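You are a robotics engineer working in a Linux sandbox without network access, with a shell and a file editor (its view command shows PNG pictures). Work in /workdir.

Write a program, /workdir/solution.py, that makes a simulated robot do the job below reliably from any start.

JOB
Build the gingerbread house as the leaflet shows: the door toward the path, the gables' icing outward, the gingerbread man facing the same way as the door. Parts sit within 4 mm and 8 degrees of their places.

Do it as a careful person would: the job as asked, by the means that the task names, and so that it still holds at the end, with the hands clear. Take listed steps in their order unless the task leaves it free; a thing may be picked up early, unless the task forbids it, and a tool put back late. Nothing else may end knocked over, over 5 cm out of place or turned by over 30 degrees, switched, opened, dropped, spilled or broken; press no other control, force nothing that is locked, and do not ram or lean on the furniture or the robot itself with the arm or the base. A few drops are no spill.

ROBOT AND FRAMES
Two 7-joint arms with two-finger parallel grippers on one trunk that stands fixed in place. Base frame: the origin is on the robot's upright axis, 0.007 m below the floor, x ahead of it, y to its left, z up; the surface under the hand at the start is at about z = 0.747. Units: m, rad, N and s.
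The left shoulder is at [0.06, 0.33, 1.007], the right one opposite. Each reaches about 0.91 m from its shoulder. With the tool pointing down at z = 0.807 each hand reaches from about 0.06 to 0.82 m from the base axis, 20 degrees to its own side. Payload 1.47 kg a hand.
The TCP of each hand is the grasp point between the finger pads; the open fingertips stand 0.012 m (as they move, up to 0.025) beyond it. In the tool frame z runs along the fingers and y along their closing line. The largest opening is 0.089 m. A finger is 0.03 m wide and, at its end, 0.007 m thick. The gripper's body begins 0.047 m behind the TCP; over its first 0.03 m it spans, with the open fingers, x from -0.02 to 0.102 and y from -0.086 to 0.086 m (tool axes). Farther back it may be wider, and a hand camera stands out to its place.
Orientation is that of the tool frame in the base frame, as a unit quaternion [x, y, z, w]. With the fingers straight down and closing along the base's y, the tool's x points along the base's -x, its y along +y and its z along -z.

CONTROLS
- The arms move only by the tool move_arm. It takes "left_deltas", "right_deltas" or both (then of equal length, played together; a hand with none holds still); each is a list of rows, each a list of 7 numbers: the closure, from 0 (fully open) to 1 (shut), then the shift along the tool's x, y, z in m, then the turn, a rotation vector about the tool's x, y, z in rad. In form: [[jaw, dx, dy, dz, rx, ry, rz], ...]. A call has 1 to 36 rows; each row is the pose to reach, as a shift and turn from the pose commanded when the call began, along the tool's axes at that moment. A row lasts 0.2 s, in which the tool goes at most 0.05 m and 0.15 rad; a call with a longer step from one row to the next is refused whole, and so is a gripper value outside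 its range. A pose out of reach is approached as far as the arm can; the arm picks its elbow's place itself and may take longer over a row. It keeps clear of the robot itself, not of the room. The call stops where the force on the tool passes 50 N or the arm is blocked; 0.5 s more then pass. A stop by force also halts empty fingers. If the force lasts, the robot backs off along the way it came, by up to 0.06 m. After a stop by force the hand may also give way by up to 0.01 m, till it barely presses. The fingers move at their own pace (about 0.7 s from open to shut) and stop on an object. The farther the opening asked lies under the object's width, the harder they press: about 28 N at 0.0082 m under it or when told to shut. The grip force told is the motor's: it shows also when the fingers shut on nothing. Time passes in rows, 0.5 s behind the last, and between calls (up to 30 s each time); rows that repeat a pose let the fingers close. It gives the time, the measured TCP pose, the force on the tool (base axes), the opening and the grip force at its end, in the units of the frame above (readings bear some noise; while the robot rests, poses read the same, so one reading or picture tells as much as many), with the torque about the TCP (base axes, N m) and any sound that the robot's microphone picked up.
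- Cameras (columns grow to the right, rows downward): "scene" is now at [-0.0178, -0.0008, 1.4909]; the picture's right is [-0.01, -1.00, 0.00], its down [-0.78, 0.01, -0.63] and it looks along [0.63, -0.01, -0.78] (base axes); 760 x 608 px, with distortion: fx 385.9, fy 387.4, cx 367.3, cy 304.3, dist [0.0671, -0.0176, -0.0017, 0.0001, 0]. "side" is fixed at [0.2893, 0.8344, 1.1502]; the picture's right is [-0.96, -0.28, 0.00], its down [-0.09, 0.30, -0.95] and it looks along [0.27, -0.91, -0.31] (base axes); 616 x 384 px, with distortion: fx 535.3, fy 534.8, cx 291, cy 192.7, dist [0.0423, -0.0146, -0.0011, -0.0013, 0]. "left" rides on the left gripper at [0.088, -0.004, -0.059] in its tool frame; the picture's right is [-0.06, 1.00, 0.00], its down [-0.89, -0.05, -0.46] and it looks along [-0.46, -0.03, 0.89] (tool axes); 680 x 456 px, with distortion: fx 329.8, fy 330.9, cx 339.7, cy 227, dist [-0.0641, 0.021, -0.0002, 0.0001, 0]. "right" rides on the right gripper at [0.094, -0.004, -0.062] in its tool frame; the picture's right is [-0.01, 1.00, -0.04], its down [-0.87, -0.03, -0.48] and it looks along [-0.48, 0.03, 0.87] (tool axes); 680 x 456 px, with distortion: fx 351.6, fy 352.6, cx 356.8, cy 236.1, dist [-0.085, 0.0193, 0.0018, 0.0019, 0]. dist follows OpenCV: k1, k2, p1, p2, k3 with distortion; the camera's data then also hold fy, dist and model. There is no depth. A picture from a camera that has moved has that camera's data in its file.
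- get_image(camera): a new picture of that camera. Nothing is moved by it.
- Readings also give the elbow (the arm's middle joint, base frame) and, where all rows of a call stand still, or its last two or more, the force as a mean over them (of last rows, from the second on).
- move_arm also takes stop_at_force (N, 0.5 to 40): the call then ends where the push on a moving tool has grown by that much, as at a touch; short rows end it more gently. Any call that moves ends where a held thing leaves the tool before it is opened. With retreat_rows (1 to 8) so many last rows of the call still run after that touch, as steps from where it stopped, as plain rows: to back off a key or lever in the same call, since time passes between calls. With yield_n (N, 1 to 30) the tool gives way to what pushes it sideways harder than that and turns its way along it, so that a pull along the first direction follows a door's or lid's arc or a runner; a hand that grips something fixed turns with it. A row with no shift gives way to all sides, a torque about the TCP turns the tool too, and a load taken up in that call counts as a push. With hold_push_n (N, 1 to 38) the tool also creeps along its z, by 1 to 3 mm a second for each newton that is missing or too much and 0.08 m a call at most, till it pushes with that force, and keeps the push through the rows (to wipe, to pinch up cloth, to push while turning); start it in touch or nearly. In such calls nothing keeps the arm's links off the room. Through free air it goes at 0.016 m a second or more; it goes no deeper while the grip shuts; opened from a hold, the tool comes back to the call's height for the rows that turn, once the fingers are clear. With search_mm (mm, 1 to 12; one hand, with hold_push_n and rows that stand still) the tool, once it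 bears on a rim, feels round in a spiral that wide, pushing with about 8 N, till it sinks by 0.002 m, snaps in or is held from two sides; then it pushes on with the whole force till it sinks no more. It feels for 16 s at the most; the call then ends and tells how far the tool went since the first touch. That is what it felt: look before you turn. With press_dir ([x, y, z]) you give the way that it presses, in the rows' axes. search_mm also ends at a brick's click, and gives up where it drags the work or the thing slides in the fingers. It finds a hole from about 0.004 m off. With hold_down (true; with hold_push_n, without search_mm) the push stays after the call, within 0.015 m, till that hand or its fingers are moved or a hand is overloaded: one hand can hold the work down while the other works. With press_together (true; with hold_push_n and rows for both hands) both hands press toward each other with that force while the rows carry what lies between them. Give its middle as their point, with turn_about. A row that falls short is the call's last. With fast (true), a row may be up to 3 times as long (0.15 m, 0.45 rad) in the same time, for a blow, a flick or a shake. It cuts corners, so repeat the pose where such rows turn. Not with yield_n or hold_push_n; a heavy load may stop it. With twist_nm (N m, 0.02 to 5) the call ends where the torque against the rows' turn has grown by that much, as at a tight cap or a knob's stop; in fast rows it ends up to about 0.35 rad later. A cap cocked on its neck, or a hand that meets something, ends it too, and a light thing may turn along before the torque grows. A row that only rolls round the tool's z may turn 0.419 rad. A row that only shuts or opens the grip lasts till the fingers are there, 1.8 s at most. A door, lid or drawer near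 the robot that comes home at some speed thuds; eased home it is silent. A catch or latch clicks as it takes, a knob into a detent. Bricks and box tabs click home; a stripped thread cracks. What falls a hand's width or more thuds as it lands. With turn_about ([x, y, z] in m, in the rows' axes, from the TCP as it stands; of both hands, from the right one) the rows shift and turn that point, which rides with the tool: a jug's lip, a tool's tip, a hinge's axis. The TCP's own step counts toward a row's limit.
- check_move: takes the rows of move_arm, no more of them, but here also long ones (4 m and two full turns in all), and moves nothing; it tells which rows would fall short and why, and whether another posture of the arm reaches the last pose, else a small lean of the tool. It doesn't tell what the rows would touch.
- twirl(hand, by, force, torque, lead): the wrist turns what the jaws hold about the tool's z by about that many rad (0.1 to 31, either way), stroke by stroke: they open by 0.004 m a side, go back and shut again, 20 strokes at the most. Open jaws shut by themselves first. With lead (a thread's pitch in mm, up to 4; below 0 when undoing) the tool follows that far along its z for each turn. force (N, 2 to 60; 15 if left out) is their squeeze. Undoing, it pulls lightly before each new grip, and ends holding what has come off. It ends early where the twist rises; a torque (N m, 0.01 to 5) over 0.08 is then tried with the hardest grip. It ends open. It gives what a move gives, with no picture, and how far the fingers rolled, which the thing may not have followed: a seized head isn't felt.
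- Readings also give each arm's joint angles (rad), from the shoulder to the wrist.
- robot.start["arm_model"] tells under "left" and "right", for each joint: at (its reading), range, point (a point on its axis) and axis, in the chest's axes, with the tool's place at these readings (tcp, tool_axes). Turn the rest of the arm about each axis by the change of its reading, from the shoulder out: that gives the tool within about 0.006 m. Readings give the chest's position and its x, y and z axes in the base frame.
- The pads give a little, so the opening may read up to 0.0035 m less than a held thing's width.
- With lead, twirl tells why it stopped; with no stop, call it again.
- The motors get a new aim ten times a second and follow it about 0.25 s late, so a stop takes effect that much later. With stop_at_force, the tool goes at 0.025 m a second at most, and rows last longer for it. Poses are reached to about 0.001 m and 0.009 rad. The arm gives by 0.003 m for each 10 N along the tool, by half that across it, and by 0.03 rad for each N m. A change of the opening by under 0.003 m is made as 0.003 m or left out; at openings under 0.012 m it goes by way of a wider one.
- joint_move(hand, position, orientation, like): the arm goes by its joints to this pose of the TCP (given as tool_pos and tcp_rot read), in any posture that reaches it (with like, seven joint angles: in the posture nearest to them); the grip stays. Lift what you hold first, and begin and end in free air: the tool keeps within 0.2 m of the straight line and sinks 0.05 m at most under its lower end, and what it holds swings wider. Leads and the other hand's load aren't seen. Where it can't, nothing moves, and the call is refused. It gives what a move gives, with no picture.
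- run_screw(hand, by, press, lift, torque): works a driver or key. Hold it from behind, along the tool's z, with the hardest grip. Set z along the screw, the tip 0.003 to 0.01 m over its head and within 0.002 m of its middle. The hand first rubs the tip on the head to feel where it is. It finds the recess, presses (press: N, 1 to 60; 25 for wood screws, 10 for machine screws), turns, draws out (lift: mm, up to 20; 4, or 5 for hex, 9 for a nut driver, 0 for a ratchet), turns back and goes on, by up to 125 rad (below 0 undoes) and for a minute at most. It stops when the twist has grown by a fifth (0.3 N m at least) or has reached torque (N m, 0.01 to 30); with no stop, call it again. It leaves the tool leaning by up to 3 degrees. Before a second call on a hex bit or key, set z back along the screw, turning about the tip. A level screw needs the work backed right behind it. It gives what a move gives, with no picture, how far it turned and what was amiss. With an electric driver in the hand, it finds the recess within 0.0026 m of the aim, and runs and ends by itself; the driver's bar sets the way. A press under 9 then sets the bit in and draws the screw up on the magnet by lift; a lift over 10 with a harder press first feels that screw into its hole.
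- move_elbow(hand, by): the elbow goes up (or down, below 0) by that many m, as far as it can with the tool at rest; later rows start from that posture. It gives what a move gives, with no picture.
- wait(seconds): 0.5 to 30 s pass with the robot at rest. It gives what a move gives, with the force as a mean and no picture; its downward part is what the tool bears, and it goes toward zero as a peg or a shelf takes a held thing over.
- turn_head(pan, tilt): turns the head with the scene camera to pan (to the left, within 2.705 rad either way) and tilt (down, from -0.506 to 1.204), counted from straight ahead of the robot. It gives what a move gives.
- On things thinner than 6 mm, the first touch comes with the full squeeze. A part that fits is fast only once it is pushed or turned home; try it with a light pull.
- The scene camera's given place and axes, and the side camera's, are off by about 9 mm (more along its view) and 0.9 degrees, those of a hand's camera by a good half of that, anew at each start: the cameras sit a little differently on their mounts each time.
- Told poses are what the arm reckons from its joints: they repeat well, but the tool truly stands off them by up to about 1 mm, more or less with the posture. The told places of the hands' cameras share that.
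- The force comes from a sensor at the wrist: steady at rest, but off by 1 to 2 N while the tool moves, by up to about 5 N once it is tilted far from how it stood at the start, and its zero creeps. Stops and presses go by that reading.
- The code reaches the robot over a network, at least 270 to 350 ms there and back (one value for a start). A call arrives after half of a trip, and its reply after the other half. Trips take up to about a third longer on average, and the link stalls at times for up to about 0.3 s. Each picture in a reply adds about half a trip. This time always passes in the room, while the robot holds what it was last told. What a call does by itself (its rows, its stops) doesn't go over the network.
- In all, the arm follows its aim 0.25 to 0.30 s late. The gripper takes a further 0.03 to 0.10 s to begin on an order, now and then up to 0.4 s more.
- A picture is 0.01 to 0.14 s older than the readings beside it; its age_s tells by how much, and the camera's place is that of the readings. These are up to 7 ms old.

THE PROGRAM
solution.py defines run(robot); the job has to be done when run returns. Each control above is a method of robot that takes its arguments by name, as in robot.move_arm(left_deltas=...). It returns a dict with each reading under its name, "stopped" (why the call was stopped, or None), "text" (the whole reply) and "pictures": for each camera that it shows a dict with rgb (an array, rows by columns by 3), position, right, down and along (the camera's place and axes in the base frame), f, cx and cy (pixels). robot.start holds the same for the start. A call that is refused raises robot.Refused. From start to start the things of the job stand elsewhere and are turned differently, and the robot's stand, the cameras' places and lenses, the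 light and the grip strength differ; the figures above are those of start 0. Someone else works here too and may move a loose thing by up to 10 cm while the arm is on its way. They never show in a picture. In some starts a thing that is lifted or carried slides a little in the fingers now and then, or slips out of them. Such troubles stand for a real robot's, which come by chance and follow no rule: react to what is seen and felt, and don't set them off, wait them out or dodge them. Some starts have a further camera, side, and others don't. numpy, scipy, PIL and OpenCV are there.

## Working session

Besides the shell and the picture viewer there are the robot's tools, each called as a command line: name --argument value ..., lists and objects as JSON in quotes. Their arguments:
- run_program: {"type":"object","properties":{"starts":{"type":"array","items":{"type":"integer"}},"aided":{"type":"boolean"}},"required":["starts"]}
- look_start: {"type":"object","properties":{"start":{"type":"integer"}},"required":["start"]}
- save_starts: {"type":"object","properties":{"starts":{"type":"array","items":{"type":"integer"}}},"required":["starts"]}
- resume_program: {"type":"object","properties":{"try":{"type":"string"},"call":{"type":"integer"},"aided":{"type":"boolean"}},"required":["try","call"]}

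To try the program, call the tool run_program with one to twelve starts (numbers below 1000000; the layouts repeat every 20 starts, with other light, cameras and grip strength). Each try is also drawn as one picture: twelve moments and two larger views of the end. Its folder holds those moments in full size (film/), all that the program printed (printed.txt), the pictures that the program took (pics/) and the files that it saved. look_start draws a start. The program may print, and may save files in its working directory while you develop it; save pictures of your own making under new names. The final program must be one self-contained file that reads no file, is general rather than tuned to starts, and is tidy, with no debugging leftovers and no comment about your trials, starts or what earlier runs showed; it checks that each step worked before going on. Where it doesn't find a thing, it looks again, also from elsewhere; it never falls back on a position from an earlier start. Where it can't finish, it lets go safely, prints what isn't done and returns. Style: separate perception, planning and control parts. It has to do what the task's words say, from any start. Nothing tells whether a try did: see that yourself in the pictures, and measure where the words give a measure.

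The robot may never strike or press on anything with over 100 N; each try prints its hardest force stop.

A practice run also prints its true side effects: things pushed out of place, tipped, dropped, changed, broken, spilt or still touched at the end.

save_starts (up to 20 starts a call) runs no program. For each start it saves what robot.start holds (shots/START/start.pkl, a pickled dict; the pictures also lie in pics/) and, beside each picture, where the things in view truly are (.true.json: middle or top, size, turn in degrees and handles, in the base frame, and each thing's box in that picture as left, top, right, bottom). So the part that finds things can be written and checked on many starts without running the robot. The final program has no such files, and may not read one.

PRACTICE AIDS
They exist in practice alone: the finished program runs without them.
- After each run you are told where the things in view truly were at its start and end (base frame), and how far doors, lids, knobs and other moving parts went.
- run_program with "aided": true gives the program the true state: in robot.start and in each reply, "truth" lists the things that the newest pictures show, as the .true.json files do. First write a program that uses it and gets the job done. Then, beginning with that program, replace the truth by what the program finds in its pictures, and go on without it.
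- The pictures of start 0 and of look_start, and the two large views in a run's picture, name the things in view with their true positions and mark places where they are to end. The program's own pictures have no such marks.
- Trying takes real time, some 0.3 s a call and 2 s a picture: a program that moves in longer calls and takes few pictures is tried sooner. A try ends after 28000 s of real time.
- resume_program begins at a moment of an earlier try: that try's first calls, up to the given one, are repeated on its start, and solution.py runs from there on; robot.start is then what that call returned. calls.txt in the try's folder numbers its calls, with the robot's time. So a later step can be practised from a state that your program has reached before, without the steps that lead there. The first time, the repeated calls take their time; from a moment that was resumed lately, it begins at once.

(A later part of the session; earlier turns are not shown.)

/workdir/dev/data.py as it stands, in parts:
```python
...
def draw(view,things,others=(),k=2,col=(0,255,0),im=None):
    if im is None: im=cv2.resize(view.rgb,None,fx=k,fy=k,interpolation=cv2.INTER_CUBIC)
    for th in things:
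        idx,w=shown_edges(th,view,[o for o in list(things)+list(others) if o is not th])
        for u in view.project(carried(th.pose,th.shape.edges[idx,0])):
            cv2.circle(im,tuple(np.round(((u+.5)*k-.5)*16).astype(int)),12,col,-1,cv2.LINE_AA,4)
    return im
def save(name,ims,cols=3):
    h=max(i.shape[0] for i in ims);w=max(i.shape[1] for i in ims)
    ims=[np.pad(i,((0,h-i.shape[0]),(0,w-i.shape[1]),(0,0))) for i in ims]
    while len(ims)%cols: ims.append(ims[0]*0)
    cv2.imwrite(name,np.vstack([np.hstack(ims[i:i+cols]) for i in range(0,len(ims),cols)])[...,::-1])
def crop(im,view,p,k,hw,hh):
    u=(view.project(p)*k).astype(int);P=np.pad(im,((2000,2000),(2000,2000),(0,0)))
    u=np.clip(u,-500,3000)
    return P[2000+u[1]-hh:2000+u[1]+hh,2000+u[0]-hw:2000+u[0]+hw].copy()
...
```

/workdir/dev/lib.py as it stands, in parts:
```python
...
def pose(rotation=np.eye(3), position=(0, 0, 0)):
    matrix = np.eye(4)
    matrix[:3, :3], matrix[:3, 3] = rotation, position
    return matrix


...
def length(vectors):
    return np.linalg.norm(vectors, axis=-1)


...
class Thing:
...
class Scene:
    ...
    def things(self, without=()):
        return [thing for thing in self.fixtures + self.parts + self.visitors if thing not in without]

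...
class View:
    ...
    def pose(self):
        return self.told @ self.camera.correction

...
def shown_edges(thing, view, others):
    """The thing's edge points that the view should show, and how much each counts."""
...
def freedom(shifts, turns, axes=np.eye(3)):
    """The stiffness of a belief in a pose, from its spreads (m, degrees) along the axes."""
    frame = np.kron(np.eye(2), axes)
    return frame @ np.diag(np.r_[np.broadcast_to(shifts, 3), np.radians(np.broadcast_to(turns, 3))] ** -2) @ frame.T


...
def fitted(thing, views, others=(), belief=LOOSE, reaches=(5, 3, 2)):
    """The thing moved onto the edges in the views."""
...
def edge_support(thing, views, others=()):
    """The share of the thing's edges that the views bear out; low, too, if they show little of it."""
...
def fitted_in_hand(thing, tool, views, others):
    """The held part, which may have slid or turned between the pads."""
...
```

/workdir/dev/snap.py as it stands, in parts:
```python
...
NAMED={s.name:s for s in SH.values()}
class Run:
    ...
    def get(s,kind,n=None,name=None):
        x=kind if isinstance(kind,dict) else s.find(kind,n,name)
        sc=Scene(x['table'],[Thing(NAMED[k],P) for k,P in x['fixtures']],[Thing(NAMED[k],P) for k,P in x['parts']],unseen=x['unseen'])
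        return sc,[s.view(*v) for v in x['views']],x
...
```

```bash
cd /workdir; cat src/60_job.py; cat dev/trace.py dev/snap.py dev/fault.py build.py
```

```text
# Shifts (along and across the part) to try, in turn, when it lands on a rim.
FEELING = ((0, 0), (0, 1), (0, -1), (1, 0), (-1, 0), (1, 1), (-1, -1), (1, -1), (-1, 1), (0, 2), (0, -2), (2, 0),
           (-2, 0))


class Builder:
    """Fills the places in the leaflet's order, one checked move at a time."""

    def __init__(self, robot):
        self.scene = Scene(table=0.745, unseen=0.17)
        self.arms = Arms(robot, self.scene)
        self.surveyor = Surveyor(robot, self.scene, self.arms)
        self.held = None  # the part in the fingers, with its pose in the tool frame
        self.failures = []  # moves that went wrong

    def build(self):
        for arm in self.arms.both.values():
            arm.unwind()
            self.arms.park(arm)
        self.surveyor.find_fixtures()
        self.surveyor.search()
        attempts = [0] * len(STEPS)
        while None in self.scene.house() or not self.inspect():
            step = self.scene.house().index(None)
            attempts[step] += 1
            if attempts[step] > 14:
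                raise Trouble(f"the {STEPS[step][0].name} would not go in its place")
            self.advance(step)

    def advance(self, step):
        """Moves a part into the step's place, or to where it can be gripped better, or out of the way."""
        move = self.choose(step, self.failures) or self.choose(step, [])
        if move is None:
            raise Trouble(f"the {STEPS[step][0].name} cannot be gripped where it is")
        arm = self.arms.both[move.side]
        try:
            if not move.grip.width:
                return self.drag(arm, move)
            self.take(arm, move)
            self.put(arm, move)
        except Trouble as trouble:
            print(f"{move.part.shape.name}: {trouble}")
            self.failures.append(move)
            self.recover(arm, move)
        else:
            self.check(arm, move.part)

    def choose(self, step, avoided):
        """The best move that its arm can make and that is unlike the avoided ones, or None."""
        refused = []
        for move in next_moves(self.scene, step):
            if len(refused) < 25 and not any(map(move.resembles, refused + avoided)):
                arm = self.arms.take_turn(move.side)
                if arm.can_follow(trial_path(arm.side, arm.aim, move.tools)):
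                    return move
                refused.append(move)
        return None

    def drag(self, arm, move):
        start, end = move.tools
        arm.open(move.grip.opening)
        self.arms.go(arm, start @ shift(z=-HOVER))
        if not arm.follow([start, shift(z=-0.012) @ start], 0.003, touch=2.5):
            raise Trouble("the fingers missed it")
        arm.stroke((end - start)[:3, 3])
        self.release(arm, move.grip)
        self.surveyor.search(carried(move.entry[-1], move.part.shape.middle))

    def take(self, arm, move):
        part, grip = move.part, move.grip
        tool = inverse(part.pose) @ move.origin @ grip.tool
        arm.open(grip.opening)
        self.arms.go(arm, part.pose @ tool @ shift(z=-HOVER))
        for back in (0.038, 0.0):
            if not self.surveyor.confirm(part, [self.surveyor.picture(arm)]):
                part.false_alarms += 1
                raise Trouble("it is not where it was")
            ahead = part.pose @ tool @ shift(z=(inverse(part.pose @ tool) @ arm.aim)[2, 3])
            if arm.follow([ahead, part.pose @ tool @ shift(z=-back)], 0.008, touch=4):
                if length((arm.aim - part.pose @ tool)[:3, 3]) > 0.003:
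                    raise Trouble("the fingers met something")
                arm.follow([shift(z=0.001) @ arm.aim])
        if not arm.close_on(grip.width):
            raise Trouble("the fingers missed it")
        x, _, z = (inverse(arm.pose) @ part.pose @ tool)[:3, 3]
        self.scene.parts.remove(part)
        self.held = Thing(squeezed(part.shape, grip), shift(x, 0, z) @ inverse(grip.tool))
        arm.follow([shift(z=LIFT) @ arm.aim], 0.005)

    def tool_for(self, place):
        return place @ inverse(self.held.pose)

    def load(self, arm):
        return Thing(self.held.shape, arm.pose @ self.held.pose)

    def sight(self, arm, at_base):
        """Measures the held part, and the base with it. The other hand looks too, unless it is parked."""
        scene, surveyor, base = self.scene, self.surveyor, self.scene.fixture(BASE)
        own, *views = [surveyor.picture(hand) for hand in (arm, self.arms.other(arm.side)) if not hand.parked]
        part = self.load(arm)
        for view in views:
            view.visitor = Thing(gripper(round(arm.width, 3), True), arm.pose)
        others = [*scene.things(without=[base]), part]
        with_base = [view for view in (own, *views) if at_base and visible_share(base, [view], others) > HIDDEN / 2]
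        if with_base and not surveyor.confirm_base(with_base[:1], [part]):
            surveyor.relocate(base, with_base)
            raise Trouble("the base is not where it was")
        for view in with_base[1:]:
            anchor(view, base, others)
        found = fitted_in_hand(part, arm.pose, [own, *views], scene.things())
        if views and found.score < 0.7 * DOUBTFUL:
            raise Trouble("it does not show as it was gripped")
        self.held.pose = inverse(arm.pose) @ found.pose

    def carry(self, arm, place):
        """Brings the held part to the place; if it touches something on the way, it has slid down."""
        for _ in range(4):
            if not self.arms.carry(arm, self.tool_for(place), self.held.points):
                return
            arm.follow([shift(z=0.012) @ arm.aim], 0.005)
            self.surveyor.call_witness(arm, self.load(arm))
            self.sight(arm, False)
        raise Trouble("it keeps meeting something on its way")

    def put(self, arm, move):
        base, shape = self.scene.fixture(BASE), move.part.shape
        *way, seat = [inverse(base.pose) @ place for place in move.entry]
        self.carry(arm, shift(z=0.02) @ move.entry[0])
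        self.surveyor.call_witness(arm, self.load(arm))
        self.sight(arm, move.final)
        tools = [self.tool_for(place) for place in move.entry]
        slid = apart(self.held, Thing(shape, inverse(move.grip.tool))) > 0.005
        if move.final and slid and crowding_along(tools, move.grip, self.scene.points(), self.scene.table) >= IMPOSSIBLE:
            raise Trouble("it has slid too far in the fingers")
        if not arm.can_follow(tools):
            self.arms.take_turn(arm.side)
        for place in way:
            if arm.follow([self.tool_for(base.pose @ place)], 0.006, touch=4):
                raise Trouble("it met something on its way in")
            self.sight(arm, move.final)
        along, across = {STICK: (0.0006, 0.0006), SIDE_WALL: (0.0004, 0.001)}.get(shape, (0.0015, 0.001))
        for x, y in FEELING:
            aside = pose(position=(base.pose @ seat)[:3, :3] @ (x * along, y * across, 0) * (1, 1, 0))
            height = self.lower(arm, aside @ base.pose @ seat)
            if height < 0.0045 or not move.final:
                break
            arm.follow([shift(z=max(0.003, LIFT - height)) @ arm.aim], 0.004)
            self.sight(arm, True)
        else:
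            raise Trouble("it does not go in")
        move.part.pose = base.pose @ seat
        self.scene.parts.append(move.part)
        self.release(arm, move.grip)

    def lower(self, arm, place):
        """Lowers the held part until it touches, and tells how high over the place it stays."""
        tool = self.tool_for(place)
        arm.follow([shift(z=max(0.0, (arm.aim - tool)[2, 3])) @ tool], 0.004)
        if not arm.follow([shift(z=-0.007) @ tool], 0.0012, touch=4):
            raise Trouble("nothing bears it")
        return (arm.pose - tool)[2, 3]

    def release(self, arm, grip):
        self.held = None
        arm.open(grip.opening)
        arm.follow([arm.aim @ shift(z=-HOVER)], 0.012)

    def recover(self, arm, move):
        """Ends with free fingers and with all parts found."""
        if arm.holding:
            with suppress(Trouble):
                self.set_aside(arm, move)
        near = move.part.middle if self.held is None else self.load(arm).middle
        with suppress(Trouble):
            if arm.holding:
                arm.follow([shift(z=-0.2) @ arm.aim], 0.002, touch=3)
        with suppress(Trouble):
            self.release(arm, move.grip)
        self.surveyor.search(near)

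    def set_aside(self, arm, move):
        """Backs out of the entry, and sets the held part down on a free place."""
        self.arms.take_turn(arm.side)
        distances = [apart(self.load(arm), Thing(move.part.shape, place)) for place in move.entry[:-1]]
        if min(distances) < 0.035:
            arm.follow([self.tool_for(place) for place in move.entry[np.argmin(distances)::-1]], 0.006, touch=8)
        move.part.pose = self.load(arm).pose
        for entry in ways_to_set_down(self.scene, move.part, arm.side, move.grip)[:4]:
            if arm.can_follow(trial_path(arm.side, arm.aim, [self.tool_for(entry[-1])])):
                return self.put(arm, replace(move, entry=entry, final=False))

    def check(self, arm, part):
        """Looks at a part that was just let go, and at its neighbours."""
        scene, surveyor = self.scene, self.surveyor
        outward = part.middle - carried(scene.fixture(BASE).pose, (0, RIDGE_Y - 0.005, 0))
        views = [surveyor.picture(arm)]
        views += surveyor.look(self.arms.take_turn(arm.side), part.middle, 40, bearing(outward), 0.23)
        surveyor.confirm_base(views)
        doubted = surveyor.confirm(part, views) is False
        if not doubted and mistaken(part, views, scene.things(without=[part])):
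            scene.parts = [other for other in scene.parts
                           if other is not part and {other.shape, part.shape} != set(GABLES)]
        neighbours = [other for other in scene.parts if 0 < length(other.middle - part.middle) < 0.12]
        if doubted or scene.missing() or any(surveyor.seems_moved(other, views) for other in neighbours):
            surveyor.search(part.middle)

    def inspect(self):
        """Looks at the house from all sides, and tells whether all parts are in their places."""
        self.surveyor.search(carried(self.scene.fixture(BASE).pose, (0, RIDGE_Y / 2, 0)))
        return None not in self.scene.house()

    def finish(self):
        for arm in self.arms.both.values():
            with suppress(Trouble):
                self.arms.park(arm)
        undone = [shape.name for (shape, _), part in zip(STEPS, self.scene.house()) if part is None]
        print("Not in place: " + ", ".join(undone) if undone else "The gingerbread house is built.")


def run(robot):
    builder = Builder(robot)
    try:
        builder.build()
    except Trouble as trouble:
        print(f"Stopped: {trouble}.")
    builder.finish()
import pickle as _pk, time as _time, traceback as _tb
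np.set_printoptions(precision=1,suppress=True,linewidth=200)
_LOG=[];_S=dict(t=0,n=0,truth=None,q={},b=None,wait=0);_PICS={};_SNAP=[]
def log(*a): _LOG.append('%d %.0f '%(_S['n'],_S['t'])+' '.join(' '.join(map(str,a)).split()))
def _q(side): return 'q%s'%np.array(_S['q'].get(side,[]))
class Recorder:
    def __init__(s,robot): s.r=robot;s.start=robot.start;s.Refused=robot.Refused;s.rec=[]
    def __getattr__(s,name):
        def f(**kw):
            _S['n']+=1;t=_time.time()
            try: rep=getattr(s.r,name)(**kw)
            except s.Refused as e: log('REFUSED',e);raise
            _S['wait']+=_time.time()-t
            s.rec.append((_S['n'],name,kw,{k:v for k,v in rep.items() if k not in('pictures',)}));_S['t']=rep.get('time',_S['t'])
            if name=='joint_move': log('untwist',kw['hand'],_q(kw['hand']),'>',np.array(rep[kw['hand']+'_joint angles']))
            for side in SHOULDERS:
                if side+'_joint angles' in rep: _S['q'][side]=rep[side+'_joint angles']
            if name=='get_image':
                _S['truth']=rep.get('truth');p=rep['pictures'][kw['camera']]
                _PICS[_S['n']]=dict(p,cam=kw['camera'],rgb=cv2.imencode('.webp',p['rgb'],[cv2.IMWRITE_WEBP_QUALITY,101])[1] if 0 else cv2.imencode('.png',p['rgb'],[cv2.IMWRITE_PNG_COMPRESSION,1])[1])
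            if name=='check_move' and 'fall short' in rep['text']:
                x=rep['text'];log('veto',x[:5],x[x.find('(')+1:].split(';')[0].replace('(1 is at the shoulder)',''),_q(x.split()[0]))
            if name!='check_move':
                snd=[l for l in rep['text'].split('\n') if 'sound' in l.lower() or 'heard' in l.lower()]
                if snd or (rep.get('stopped') and 'as much as' not in rep['stopped']) or 'out of reach' in rep['text']: log('!!',rep.get('stopped'),snd,'OOR' if 'out of reach' in rep['text'] else '')
            return rep
        return f
def _snap(kind,views=(),**extra):
    sc=_S['b'].scene
    _SNAP.append(dict(kind=kind,n=_S['n'],table=sc.table,unseen=sc.unseen,fixtures=[(t.shape.name,t.pose) for t in sc.fixtures],parts=[(t.shape.name,t.pose) for t in sc.parts],
        views=[(v.n,v.told,v.visitor.pose if v.visitor else None) for v in views],truth=_S['truth'],**extra))
def _vs(thing):
    c=[t for t in _S['truth'] or [] if t['name'].split()[-1]==thing.shape.name.split()[-1]]
    if not c: return 'tilt %.1f'%np.degrees(np.arccos(min(1,thing.pose[2,2])))
    t=min(c,key=lambda t:length(t['centre']-thing.middle))
    return 'T-me %s tilt %d/%.1f'%(((t['centre']-thing.middle)@thing.pose[:3,:3]*1e3),t.get('tilt',0),np.degrees(np.arccos(min(1,thing.pose[2,2]))))
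def _d(a,b,c,R):
    d=difference(a,b,c);return '%s%s'%(d[:3]@R*1e3,np.degrees(d[3:]@R))
def _wrap(cls,name):
    def deco(g):
        f=getattr(cls,name) if cls else globals()[name]
        def h(*a,**k): return g(f,*a,**k)
        setattr(cls,name,h) if cls else globals().__setitem__(name,h)
    return deco
@_wrap(Builder,'build')
def _(f,s): _S['b']=s;return f(s)
@_wrap(View,'__init__')
def _(f,s,p,c,hand=None):
    f(s,p,c,hand);s.n=_S['n']
    if hand: _PICS[s.n].update(tool=hand.pose,width=_S['b'].arms.both[_PICS[s.n]['cam']].width)
@_wrap(Builder,'choose')
def _(f,s,step,*a):
    log('=====',step,STEPS[step][0].name);_snap('plan',step=step);t=_time.time();m=f(s,step,*a)
    if m is None: log('NO MOVE');return m
    T=m.origin@m.grip.tool;U=m.entry[-1]@m.grip.tool
    log('plan',m.side,m.part.shape.name,'w%.0f pen%.1f cost %.1f tilt %.0f>%.0f'%(m.grip.width*1e3,m.grip.penalty,m.cost,np.degrees(np.arccos(-T[2,2].clip(-1,1))),np.degrees(np.arccos(-U[2,2].clip(-1,1)))),'from',m.part.middle*1e3,'' if m.final else 'REGRIP %s'%(m.entry[-1][:3,3]*1e3),'%.0fs'%(_time.time()-t),_q(m.side));return m
@_wrap(None,'refitted')
def _(f,th,views,others):
    _snap('refit',views,name=th.shape.name,pose=th.pose);r=f(th,views,others);log('refit',th.shape.name,len(views),'%.2f'%r.score,_d(r.pose,th.pose,th.middle,th.pose[:3,:3]),_vs(r));return r
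@_wrap(None,'refitted_fixture')
def _(f,th,views,*a):
    r=f(th,views,*a);log('fixture',th.shape.name,len(views),'%.2f'%r.score,_d(r.pose,th.pose,th.middle,th.pose[:3,:3]));return r
@_wrap(None,'fitted_in_hand')
def _(f,th,tool,views,others):
    _snap('hand',views,name=th.shape.name,pose=th.pose,tool=tool,edges=th.shape.edges);r=f(th,tool,views,others);log('hand',len(views),'%.2f'%r.score,_d(r.pose,th.pose,th.middle,th.pose[:3,:3]),_vs(r));return r
@_wrap(None,'mistaken')
def _(f,th,views,others):
    r=f(th,views,others)
    if len(th.shape.icing): log('icing',r,'%.1f'%icing_evidence(th,views,others),[round(float(w.score),1) for s in (GABLES if th.shape in GABLES else [th.shape]) for w in decorations(th,s,views,others)])
    return r
@_wrap(Surveyor,'confirm_base')
def _(f,s,views,o=()):
    b=s.scene.fixture(BASE);P=b.pose;_snap('base',views);r=f(s,views,o);log('base',r,'sh %.2f'%visible_share(b,views,[*s.scene.things(without=[b]),*o]),'%.2f'%support(b,views,[*s.scene.things(without=[b]),*o]),_d(b.pose,P,b.middle,P[:3,:3]));return r
@_wrap(Builder,'lower')
def _(f,s,arm,place):
    r=f(s,arm,place);log('lower %.1f'%(r*1e3),'err',_d(arm.pose@s.held.pose,place,place[:3,3],place[:3,:3]),_q(arm.side));return r
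@_wrap(Arm,'close_on')
def _(f,s,w):
    r=f(s,w);log('close',r,s.width,s.squeeze);return r
@_wrap(Arms,'carry')
def _(f,s,arm,target,load):
    r=f(s,arm,target,load);log('carry','TOUCHED' if r else 'ok',arm.pose[:3,3]*1e3);return r
@_wrap(Surveyor,'scan')
def _(f,s,frame,*a):
    old=list(s.scene.parts);r=f(s,frame,*a);_snap('scan',r[0],corners=r[1])
    log('scan',frame[:3,3]*1e3,len(r[0]),'lost',[p.shape.name for p in old if p not in s.scene.parts]);return r
@_wrap(None,'find_parts')
def _(f,scene,views,corners,*a):
    old=list(scene.parts);t=_time.time();f(scene,views,corners,*a);log('stage',a,'%.0fs'%(_time.time()-t))
    for p in scene.parts:
        if p not in old: log('found',p.shape.name,p.middle*1e3,'up',p.pose[2,:3].round(2).tolist(),'%.2f %.2f'%(support(p,views,scene.things(without=[p])),p.score))
@_wrap(None,'anchor')
def _(f,view,base,others):
    P=view.told;f(view,base,others);log('anchor',_d(view.told,P,base.middle,base.pose[:3,:3]),'slant %.0f'%np.degrees(np.arccos(-view.pose[2,2])))
@_wrap(Trouble,'__init__')
def _(f,s,*a): log('TROUBLE',*a);return f(s,*a)
@_wrap(Builder,'finish')
def _(f,s):
    b=s.scene.fixture(BASE)
    log('final',[(sh.name[:4],((p.middle-carried(b.pose@pl,sh.middle))@b.pose[:3,:3]*1e3).round(1).tolist()) for (sh,pl),p in zip(STEPS,s.scene.house()) if p])
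    return f(s)
_run=run
def run(robot):
    r=Recorder(robot);t=_time.time()
    try: _run(r)
    except Exception: _LOG.append(_tb.format_exc());print(_tb.format_exc()[-600:])
    finally:
        log('END real %.0f waiting %.0f pics %d'%(_time.time()-t,_S['wait'],len(_PICS)));open('log.txt','w').write('\n'.join(_LOG)+'\n');sv=_S['b'].surveyor
        _pk.dump(dict(rec=r.rec,snaps=_SNAP,cams={k:(c.correction,c.white) for k,c in sv.cameras.items()},mounts=sv.mounts),open('rec.pkl','wb'))
        ks=list(_PICS)
        for i in range(0,len(ks),50): _pk.dump({k:_PICS[k] for k in ks[i:i+50]},open('pics%d.pkl'%(i//50),'wb'))
from data import *
NAMED={s.name:s for s in SH.values()}
class Run:
    def __init__(s,name):
        s.dir=glob.glob(f'/workdir/runs/{name}')[0];s.__dict__.update(pickle.load(open(s.dir+'/rec.pkl','rb')));s.pics={}
        for f in glob.glob(s.dir+'/pics*.pkl'): s.pics.update(pickle.load(open(f,'rb')))
        s.cameras={k:Camera(*v) for k,v in s.cams.items()}
    def rgb(s,n): return cv2.imdecode(s.pics[n]['rgb'],1)
    def view(s,n,told=None,visitor=None):
        p=s.pics[n];v=View(dict(p,rgb=s.rgb(n)),s.cameras[p['cam']],Thing(gripper(round(p['width'],3),False),p['tool']) if 'tool' in p else None);v.n=n
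        if told is not None: v.told=told
        if visitor is not None: v.visitor=Thing(gripper(.008,True),visitor)
        return v
    def find(s,kind,n,name=None): return next(x for x in s.snaps if x['kind']==kind and x['n']==n and name in(None,x.get('name')))
    def get(s,kind,n=None,name=None):
        x=kind if isinstance(kind,dict) else s.find(kind,n,name)
        sc=Scene(x['table'],[Thing(NAMED[k],P) for k,P in x['fixtures']],[Thing(NAMED[k],P) for k,P in x['parts']],unseen=x['unseen'])
        return sc,[s.view(*v) for v in x['views']],x
    def sheet(s,ns,out='/tmp/a.png',cols=2):
        save(out,[s.rgb(n) for n in ns],cols)
_F=dict(rng=None,armed=False,done=set())
@_wrap(Builder,'advance')
def _(f,s,step):
    if _F['rng'] is None: _F['rng']=np.random.default_rng(int(s.scene.table*1e7))
    _F['armed']=step not in _F['done'] and _F['rng'].random()<0.55;_F['done'].add(step);return f(s,step)
@_wrap(Arms,'carry')
def _(f,s,arm,target,load=None):
    if load is None or not _F['armed']: return f(s,arm,target,load)
    _F['armed']=False;path=next(routes(arm.side,s.scene,arm.aim,target,arm.opening,load));rows=in_steps(path,.012)
    k=_F['rng'].integers(1,len(rows)+1);log('!! INJECT %d/%d'%(k,len(rows)));arm.follow(rows[:k],.012,touch=3.5)
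    o=arm.opening;arm.open(min(o+.012,.089));raise Trouble('injected drop')
import glob,sys
def text(extra=()):
    return ''.join(open(f).read() for f in sorted(glob.glob('/workdir/src/*.py'))).rstrip()+'\n'+''.join('\n\n'+open(f).read() for f in extra)
if __name__=='__main__':
    open('/workdir/solution.py','w').write(text(sys.argv[1:]))
open('/workdir/dev/lib.py','w').write(text())
```

```bash
cd /workdir; cat dev/data.py | head -60; grep -h -E "=====|hand|lower" runs/030_start39/log.txt | sed -n 1,90p | cut -c1-170
```

```text
import pickle,glob,sys,json
sys.path.insert(0,'/workdir/dev')
import numpy as np,cv2
RUN={n:(f'016_start{n}' if n in(2,4,7) else f'017_start{n}' if n<12 else f'018_start{n}') for n in range(20)}
def load(n):
    d=pickle.load(open(f'/workdir/runs/{RUN[n]}/shots.pkl','rb'))
    for s in d['shots']: s['pic']['rgb']=cv2.imdecode(s['pic']['rgb'],1)
    d['start']=pickle.load(open(f'/workdir/shots/{n}/start.pkl','rb'))
    return d
from lib import *
SH={'house base':BASE,'gingerbread board':RACK_BOARD,'roof board':ROOF_BOARD,'gingerbread leaflet':LEAFLET,'door gable':DOOR_GABLE,'window gable':WINDOW_GABLE,'side wall':SIDE_WALL,'roof panel':ROOF_PANEL,'gingerbread chimney':CHIMNEY,'gingerbread tree':TREE,'gingerbread man':MAN,'peppermint stick':STICK}
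def thing_of(t):
    sh=SH[t['name']];z=t['foot_top_z'][0]+{BASE:SLAB,RACK_BOARD:BOARD,ROOF_BOARD:BOARD}.get(sh,0)
    th=Thing(sh,shift(*t['centre'][:2],z)@turn('z',t['yaw']));th.t=t
    return th
def truths(lists):
    out={}
    for l in lists:
        for t in l or []:
            if t['name'] in SH: out[(t['name'],round(t['centre'][0],2),round(t['centre'][1],2))]=t
    return [thing_of(t) for t in out.values()]
def get(n):
    d=load(n);cams={k:Camera() for k in('left','right','scene')};V={}
    for s in d['shots']:
        hand=Thing(gripper(round(s["width"],3),False),s['tool']) if s['tool'] is not None else None
        v=View(s['pic'],cams[s['cam']],hand);v.cam=s['cam'];V.setdefault(s['tag'],[]).append(v)
    T=truths([s['truth'] for s in d['shots']]+[json.load(open(f))['things'] for f in glob.glob(f'/workdir/shots/{n}/pics/*.true.json')])
    return V,cams,T
def draw(view,things,others=(),k=2,col=(0,255,0),im=None):
    if im is None: im=cv2.resize(view.rgb,None,fx=k,fy=k,interpolation=cv2.INTER_CUBIC)
    for th in things:
        idx,w=shown_edges(th,view,[o for o in list(things)+list(others) if o is not th])
        for u in view.project(carried(th.pose,th.shape.edges[idx,0])):
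            cv2.circle(im,tuple(np.round(((u+.5)*k-.5)*16).astype(int)),12,col,-1,cv2.LINE_AA,4)
    return im
def save(name,ims,cols=3):
    h=max(i.shape[0] for i in ims);w=max(i.shape[1] for i in ims)
    ims=[np.pad(i,((0,h-i.shape[0]),(0,w-i.shape[1]),(0,0))) for i in ims]
    while len(ims)%cols: ims.append(ims[0]*0)
    cv2.imwrite(name,np.vstack([np.hstack(ims[i:i+cols]) for i in range(0,len(ims),cols)])[...,::-1])
def crop(im,view,p,k,hw,hh):
    u=(view.project(p)*k).astype(int);P=np.pad(im,((2000,2000),(2000,2000),(0,0)))
    u=np.clip(u,-500,3000)
    return P[2000+u[1]-hh:2000+u[1]+hh,2000+u[0]-hw:2000+u[0]+hw].copy()
np.set_printoptions(precision=2,suppress=True,linewidth=200)
def getc(n):
    V,cams,T=get(n);B,c=pickle.load(open('/workdir/dev/cal.pkl','rb'))[n]
    for k in c: cams[k].correction=c[k]
    for t in T:
        if t.shape is BASE: t.pose=B
    return V,cams,T
def one(T,sh): return next((t for t in T if t.shape is sh),None)
96 179 ===== 0 door gable
113 242 hand 2 0.99 [ 0.4 -0.3 0.8][-0.5 0.6 0.1] T-me [-0.9 0.6 0.5] tilt 0/0.7
117 248 hand 2 0.98 [-0.1 -0.1 0.1][-0.2 -0. -0. ] T-me [-0. 0.3 0.8] tilt 1/0.3
119 256 lower 0.9 err [0. 0.5 0.9][ 0.2 -0. 0.1] q[ 0.2 0.7 0.6 1.5 -0.4 1.1 1.1]
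128 273 ===== 1 window gable
144 314 hand 2 1.05 [-0.2 0.1 0.1][0.2 0. 0.2] T-me [ 0.1 -0.2 1.3] tilt 0/0.1
148 319 hand 2 0.98 [-0.1 0.1 0.2][0.2 0. 0.1] T-me [-0.1 -0.6 1. ] tilt 0/0.3
150 328 lower -0.1 err [-0.3 0.4 -0.1][ 0. 0.2 -0.1] q[ 0.3 0.9 0.8 1.2 -0.9 1.2 -1.7]
158 342 ===== 2 side wall
174 388 hand 2 0.82 [1.3 0.2 0.9][ 0.2 -0.2 -0.2] T-me [-0.9 0.2 -0. ] tilt 0/0.3
178 394 hand 2 0.73 [-0.1 -0. -0. ][0.1 0. 0. ] T-me [-0.7 -0.1 0. ] tilt 0/0.4
181 400 hand 2 0.79 [-0.1 -0.1 -0.1][-0. -0.1 0.1] T-me [-0.5 0.4 0.8] tilt 0/0.0
184 404 hand 2 0.98 [0.1 0.1 0. ][0.1 0. 0. ] T-me [-1.1 -0.3 0.5] tilt 0/0.1
186 413 lower 0.3 err [0.3 0.8 0.3][ 0.2 -0.1 -0.1] q[ 0.3 0.8 0.6 1.4 -0.5 1.1 -0.3]
194 425 ===== 3 side wall
211 471 hand 2 0.84 [-0.2 0.1 0.4][ 0.2 -0. -0.1] T-me [0.1 0.3 1.2] tilt 0/0.0
215 476 hand 2 0.86 [-0.1 -0. 0. ][-0. -0. -0.] T-me [-0.2 0.4 0.7] tilt 0/0.0
218 483 hand 2 0.64 [-0.1 0.1 0. ][ 0.1 0. -0. ] T-me [-0.5 -0.3 0.5] tilt 0/0.1
221 487 hand 2 0.89 [ 0. -0.1 -0.1][ 0. -0. 0.] T-me [-0.3 -0.1 1.1] tilt 0/0.0
223 496 lower -0.1 err [ 0.4 -0.3 -0.1][-0. -0.1 0.1] q[-0. 1. 0.8 1.4 -0.6 0.9 -0.4]
231 509 ===== 4 roof panel
246 555 hand 1 1.04 [ 0.4 -0.1 1.2][-0. -0.1 0.1] T-me [ 0.1 0.4 -0.7] tilt 35/35.1
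249 560 hand 1 0.98 [-0. 0. -0.][-0.1 0.1 -0. ] T-me [-0.1 0.6 -0.5] tilt 35/35.2
251 567 lower -0.6 err [ 1. -0.7 0. ][-0.1 0.1 -0.2] q[ 0.8 0.6 -0.5 1.7 0.3 0.8 0. ]
257 574 ===== 5 roof panel
269 606 hand 1 1.02 [ 0.2 -0.3 0. ][0.2 0.6 0.2] T-me [-0.2 -0.1 -0.1] tilt 35/35.4
272 610 hand 1 1.03 [-0. -0.1 -0. ][0. 0.1 0. ] T-me [-0.1 0.1 0.6] tilt 35/35.4
274 617 lower -0.9 err [ 0.6 -0.5 -0.6][-0. -0. 0.1] q[ 0.9 0.2 -0.4 2.2 -0.4 0.4 0.1]
280 627 ===== 6 chimney
293 664 hand 1 0.54 [ 0.9 -0.2 -0.8][-0. 3.6 0.3] T-me [-1.9 -0.1 1.9] tilt 1/3.7
296 672 hand 1 0.55 [-0. 0. -0.][-0. -0.1 -0. ] T-me [-2. -0.4 2.1] tilt 3/0.2
298 681 lower -0.6 err [-0.1 -0.6 -0.5][-0.3 -0. -0.3] q[ 0.7 0.5 -0.4 1.5 0.2 1.2 0.1]
304 690 ===== 7 gingerbread man
324 748 hand 2 0.86 [ 0. -0.2 1.1][-0. 2.1 0.3] T-me [-0.3 0.2 -0.3] tilt 0/2.2
328 753 hand 2 0.86 [-0. -0. -0.][0. 0. 0.1] T-me [ 0. 0.6 -0.2] tilt 2/0.2
331 758 hand 2 0.71 [-0. -0. 0.][-0. 0. 0.] T-me [-0.2 0.5 -0.1] tilt 2/0.2
333 764 lower 11.2 err [-1.2 0.3 11.2][ 0. -0.1 -0.2] q[-1.5 -0.9 2. 1.8 0.9 1.2 -2.8]
336 766 hand 2 0.70 [0. 0. 0.][ 0. -0. 0.1] T-me [ 0.4 -0.5 -0.7] tilt 2/0.2
338 772 lower 10.8 err [-1.2 -0.9 10.8][ 0. -0. 0.1] q[-1.5 -0.9 2. 1.8 0.9 1.2 -2.8]
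341 774 hand 2 0.67 [ 0. -0. 0.][-0. -0. 0.1] T-me [ 0.5 -0.2 -0.3] tilt 2/0.2
343 780 lower 9.9 err [-1.8 -0. 9.9][0.2 0.5 0.1] q[-1.5 -0.9 2. 1.8 0.9 1.1 -2.8]
346 782 hand 2 0.77 [-0. -0. -0.][0.1 0. 0.1] T-me [ 0.3 0.4 -0.4] tilt 2/0.4
348 789 lower 11.9 err [-0.3 0.4 11.9][ 0.1 -0.3 -0.2] q[-1.5 -0.9 2. 1.8 0.9 1.2 -2.8]
351 790 hand 2 0.74 [-0. 0. -0.][0. 0.1 0.1] T-me [-0.3 0.5 -0.7] tilt 2/0.2
353 798 lower 0.9 err [-0.9 -0.2 0.9][ 0.2 0.4 -0.2] q[-1.5 -0.9 2. 1.8 0.9 1.1 -2.8]
365 824 ===== 8 tree
382 869 hand 2 1.33 [ 0.2 -0.1 0.2][0. 0.1 0. ] T-me [ 0.6 -0.4 0.8] tilt 0/0.3
386 874 hand 2 1.32 [ 2.7 -0. -4.5][0. 1.2 0. ] T-me [-2.5 0.1 5. ] tilt 0/1.2
389 880 hand 2 1.40 [ 2.2 -0. -3.9][-0. 4.6 -0. ] T-me [-5.1 -0.3 8.7] tilt 1/4.8
391 888 lower 2.7 err [ 1.2 -0.1 2.7][-0.3 -0.1 -0.1] q[ 0.4 1. 0.1 0.9 -0. 1.3 0.7]
397 902 ===== 9 peppermint stick
435 998 hand 2 0.55 [ 0. -0.1 0.1][ 0. -0. 0.] T-me [-0.6 -0.7 1.1] tilt 0/0.2
439 1006 hand 2 0.66 [-0.3 0.1 0.4][ 0. -1.3 -0. ] T-me [ 0.7 -0.4 0.6] tilt 0/1.5
441 1015 lower -0.1 err [-0.2 0. -0.1][-0.4 0. 0.1] q[ 0.1 0.9 0.7 1.4 -0.6 1.1 -0.4]
450 1029 ===== 10 peppermint stick
466 1085 hand 2 0.58 [ 0. -0.1 0.1][0. 0. 0.] T-me [-0.3 -0.1 0.4] tilt 0/0.2
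470 1092 hand 2 0.67 [-0.2 -0. 0.4][ 0.1 -1.2 0. ] T-me [-0.1 -0.4 0.7] tilt 0/1.3
472 1102 lower 0.0 err [-0.2 -0. 0. ][ 0.3 -0. 0.2] q[ 0. 0.7 0.8 1.7 -0.6 0.9 -0.8]
```

```bash
cd /workdir/dev; cat > t_hand.py <<'E'
from snap import *
import lib,time
def held(x):
    sh=copy(NAMED[x['name']]);sh.edges=x['edges'];return Thing(sh,x['pose'])
def terr(x,th):
    c=[t for t in x['truth'] or [] if t['name'].split()[-1]==th.shape.name.split()[-1]]
    if not c: return None
    t=min(c,key=lambda t:length(t['centre']-th.middle))
    return (t['centre']-th.middle)@th.pose[:3,:3]*1e3,t.get('tilt',0),np.degrees(np.arccos(min(1,th.pose[2,2])))
def show(r,n,things,out='/tmp/a.png',k=3,hw=400,hh=300):
    sc,views,x=r.get('hand',n);ims=[]
    for th in things:
        for v in views: ims.append(crop(draw(v,[th],sc.things(),k),v,th.middle,k,hw,hh))
    save(out,ims,len(views))
if __name__=='__main__':
    r=Run(sys.argv[1]);n=int(sys.argv[2]);sc,views,x=r.get('hand',n);th=held(x);tool=x['tool']
    a=fitted(th,views,sc.things(),freedom(0.0005,(0.5,0.5,1),tool[:3,:3]),(4,3,2));b=fitted_in_hand(th,tool,views,sc.things())
    for t in (a,b): print('%.2f'%t.score,terr(x,t),[(round(edge_support(t,[v],sc.things()),2),round(shown_edges(t,v,sc.things())[1].sum(),1)) for v in views])
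    show(r,n,[a,b])
E
python3 t_hand.py 030_start39 386
```

```text
1.22 (array([0.25, 0.09, 0.6 ]), 0, np.float64(0.0910119744495557)) [(np.float64(0.49), np.float64(24.4)), (np.float64(0.12), np.float64(2.9))]
1.32 (array([-2.5 ,  0.11,  5.04]), 0, np.float64(1.226176814296062)) [(np.float64(0.52), np.float64(18.8)), (np.float64(0.14), np.float64(2.2))]
```

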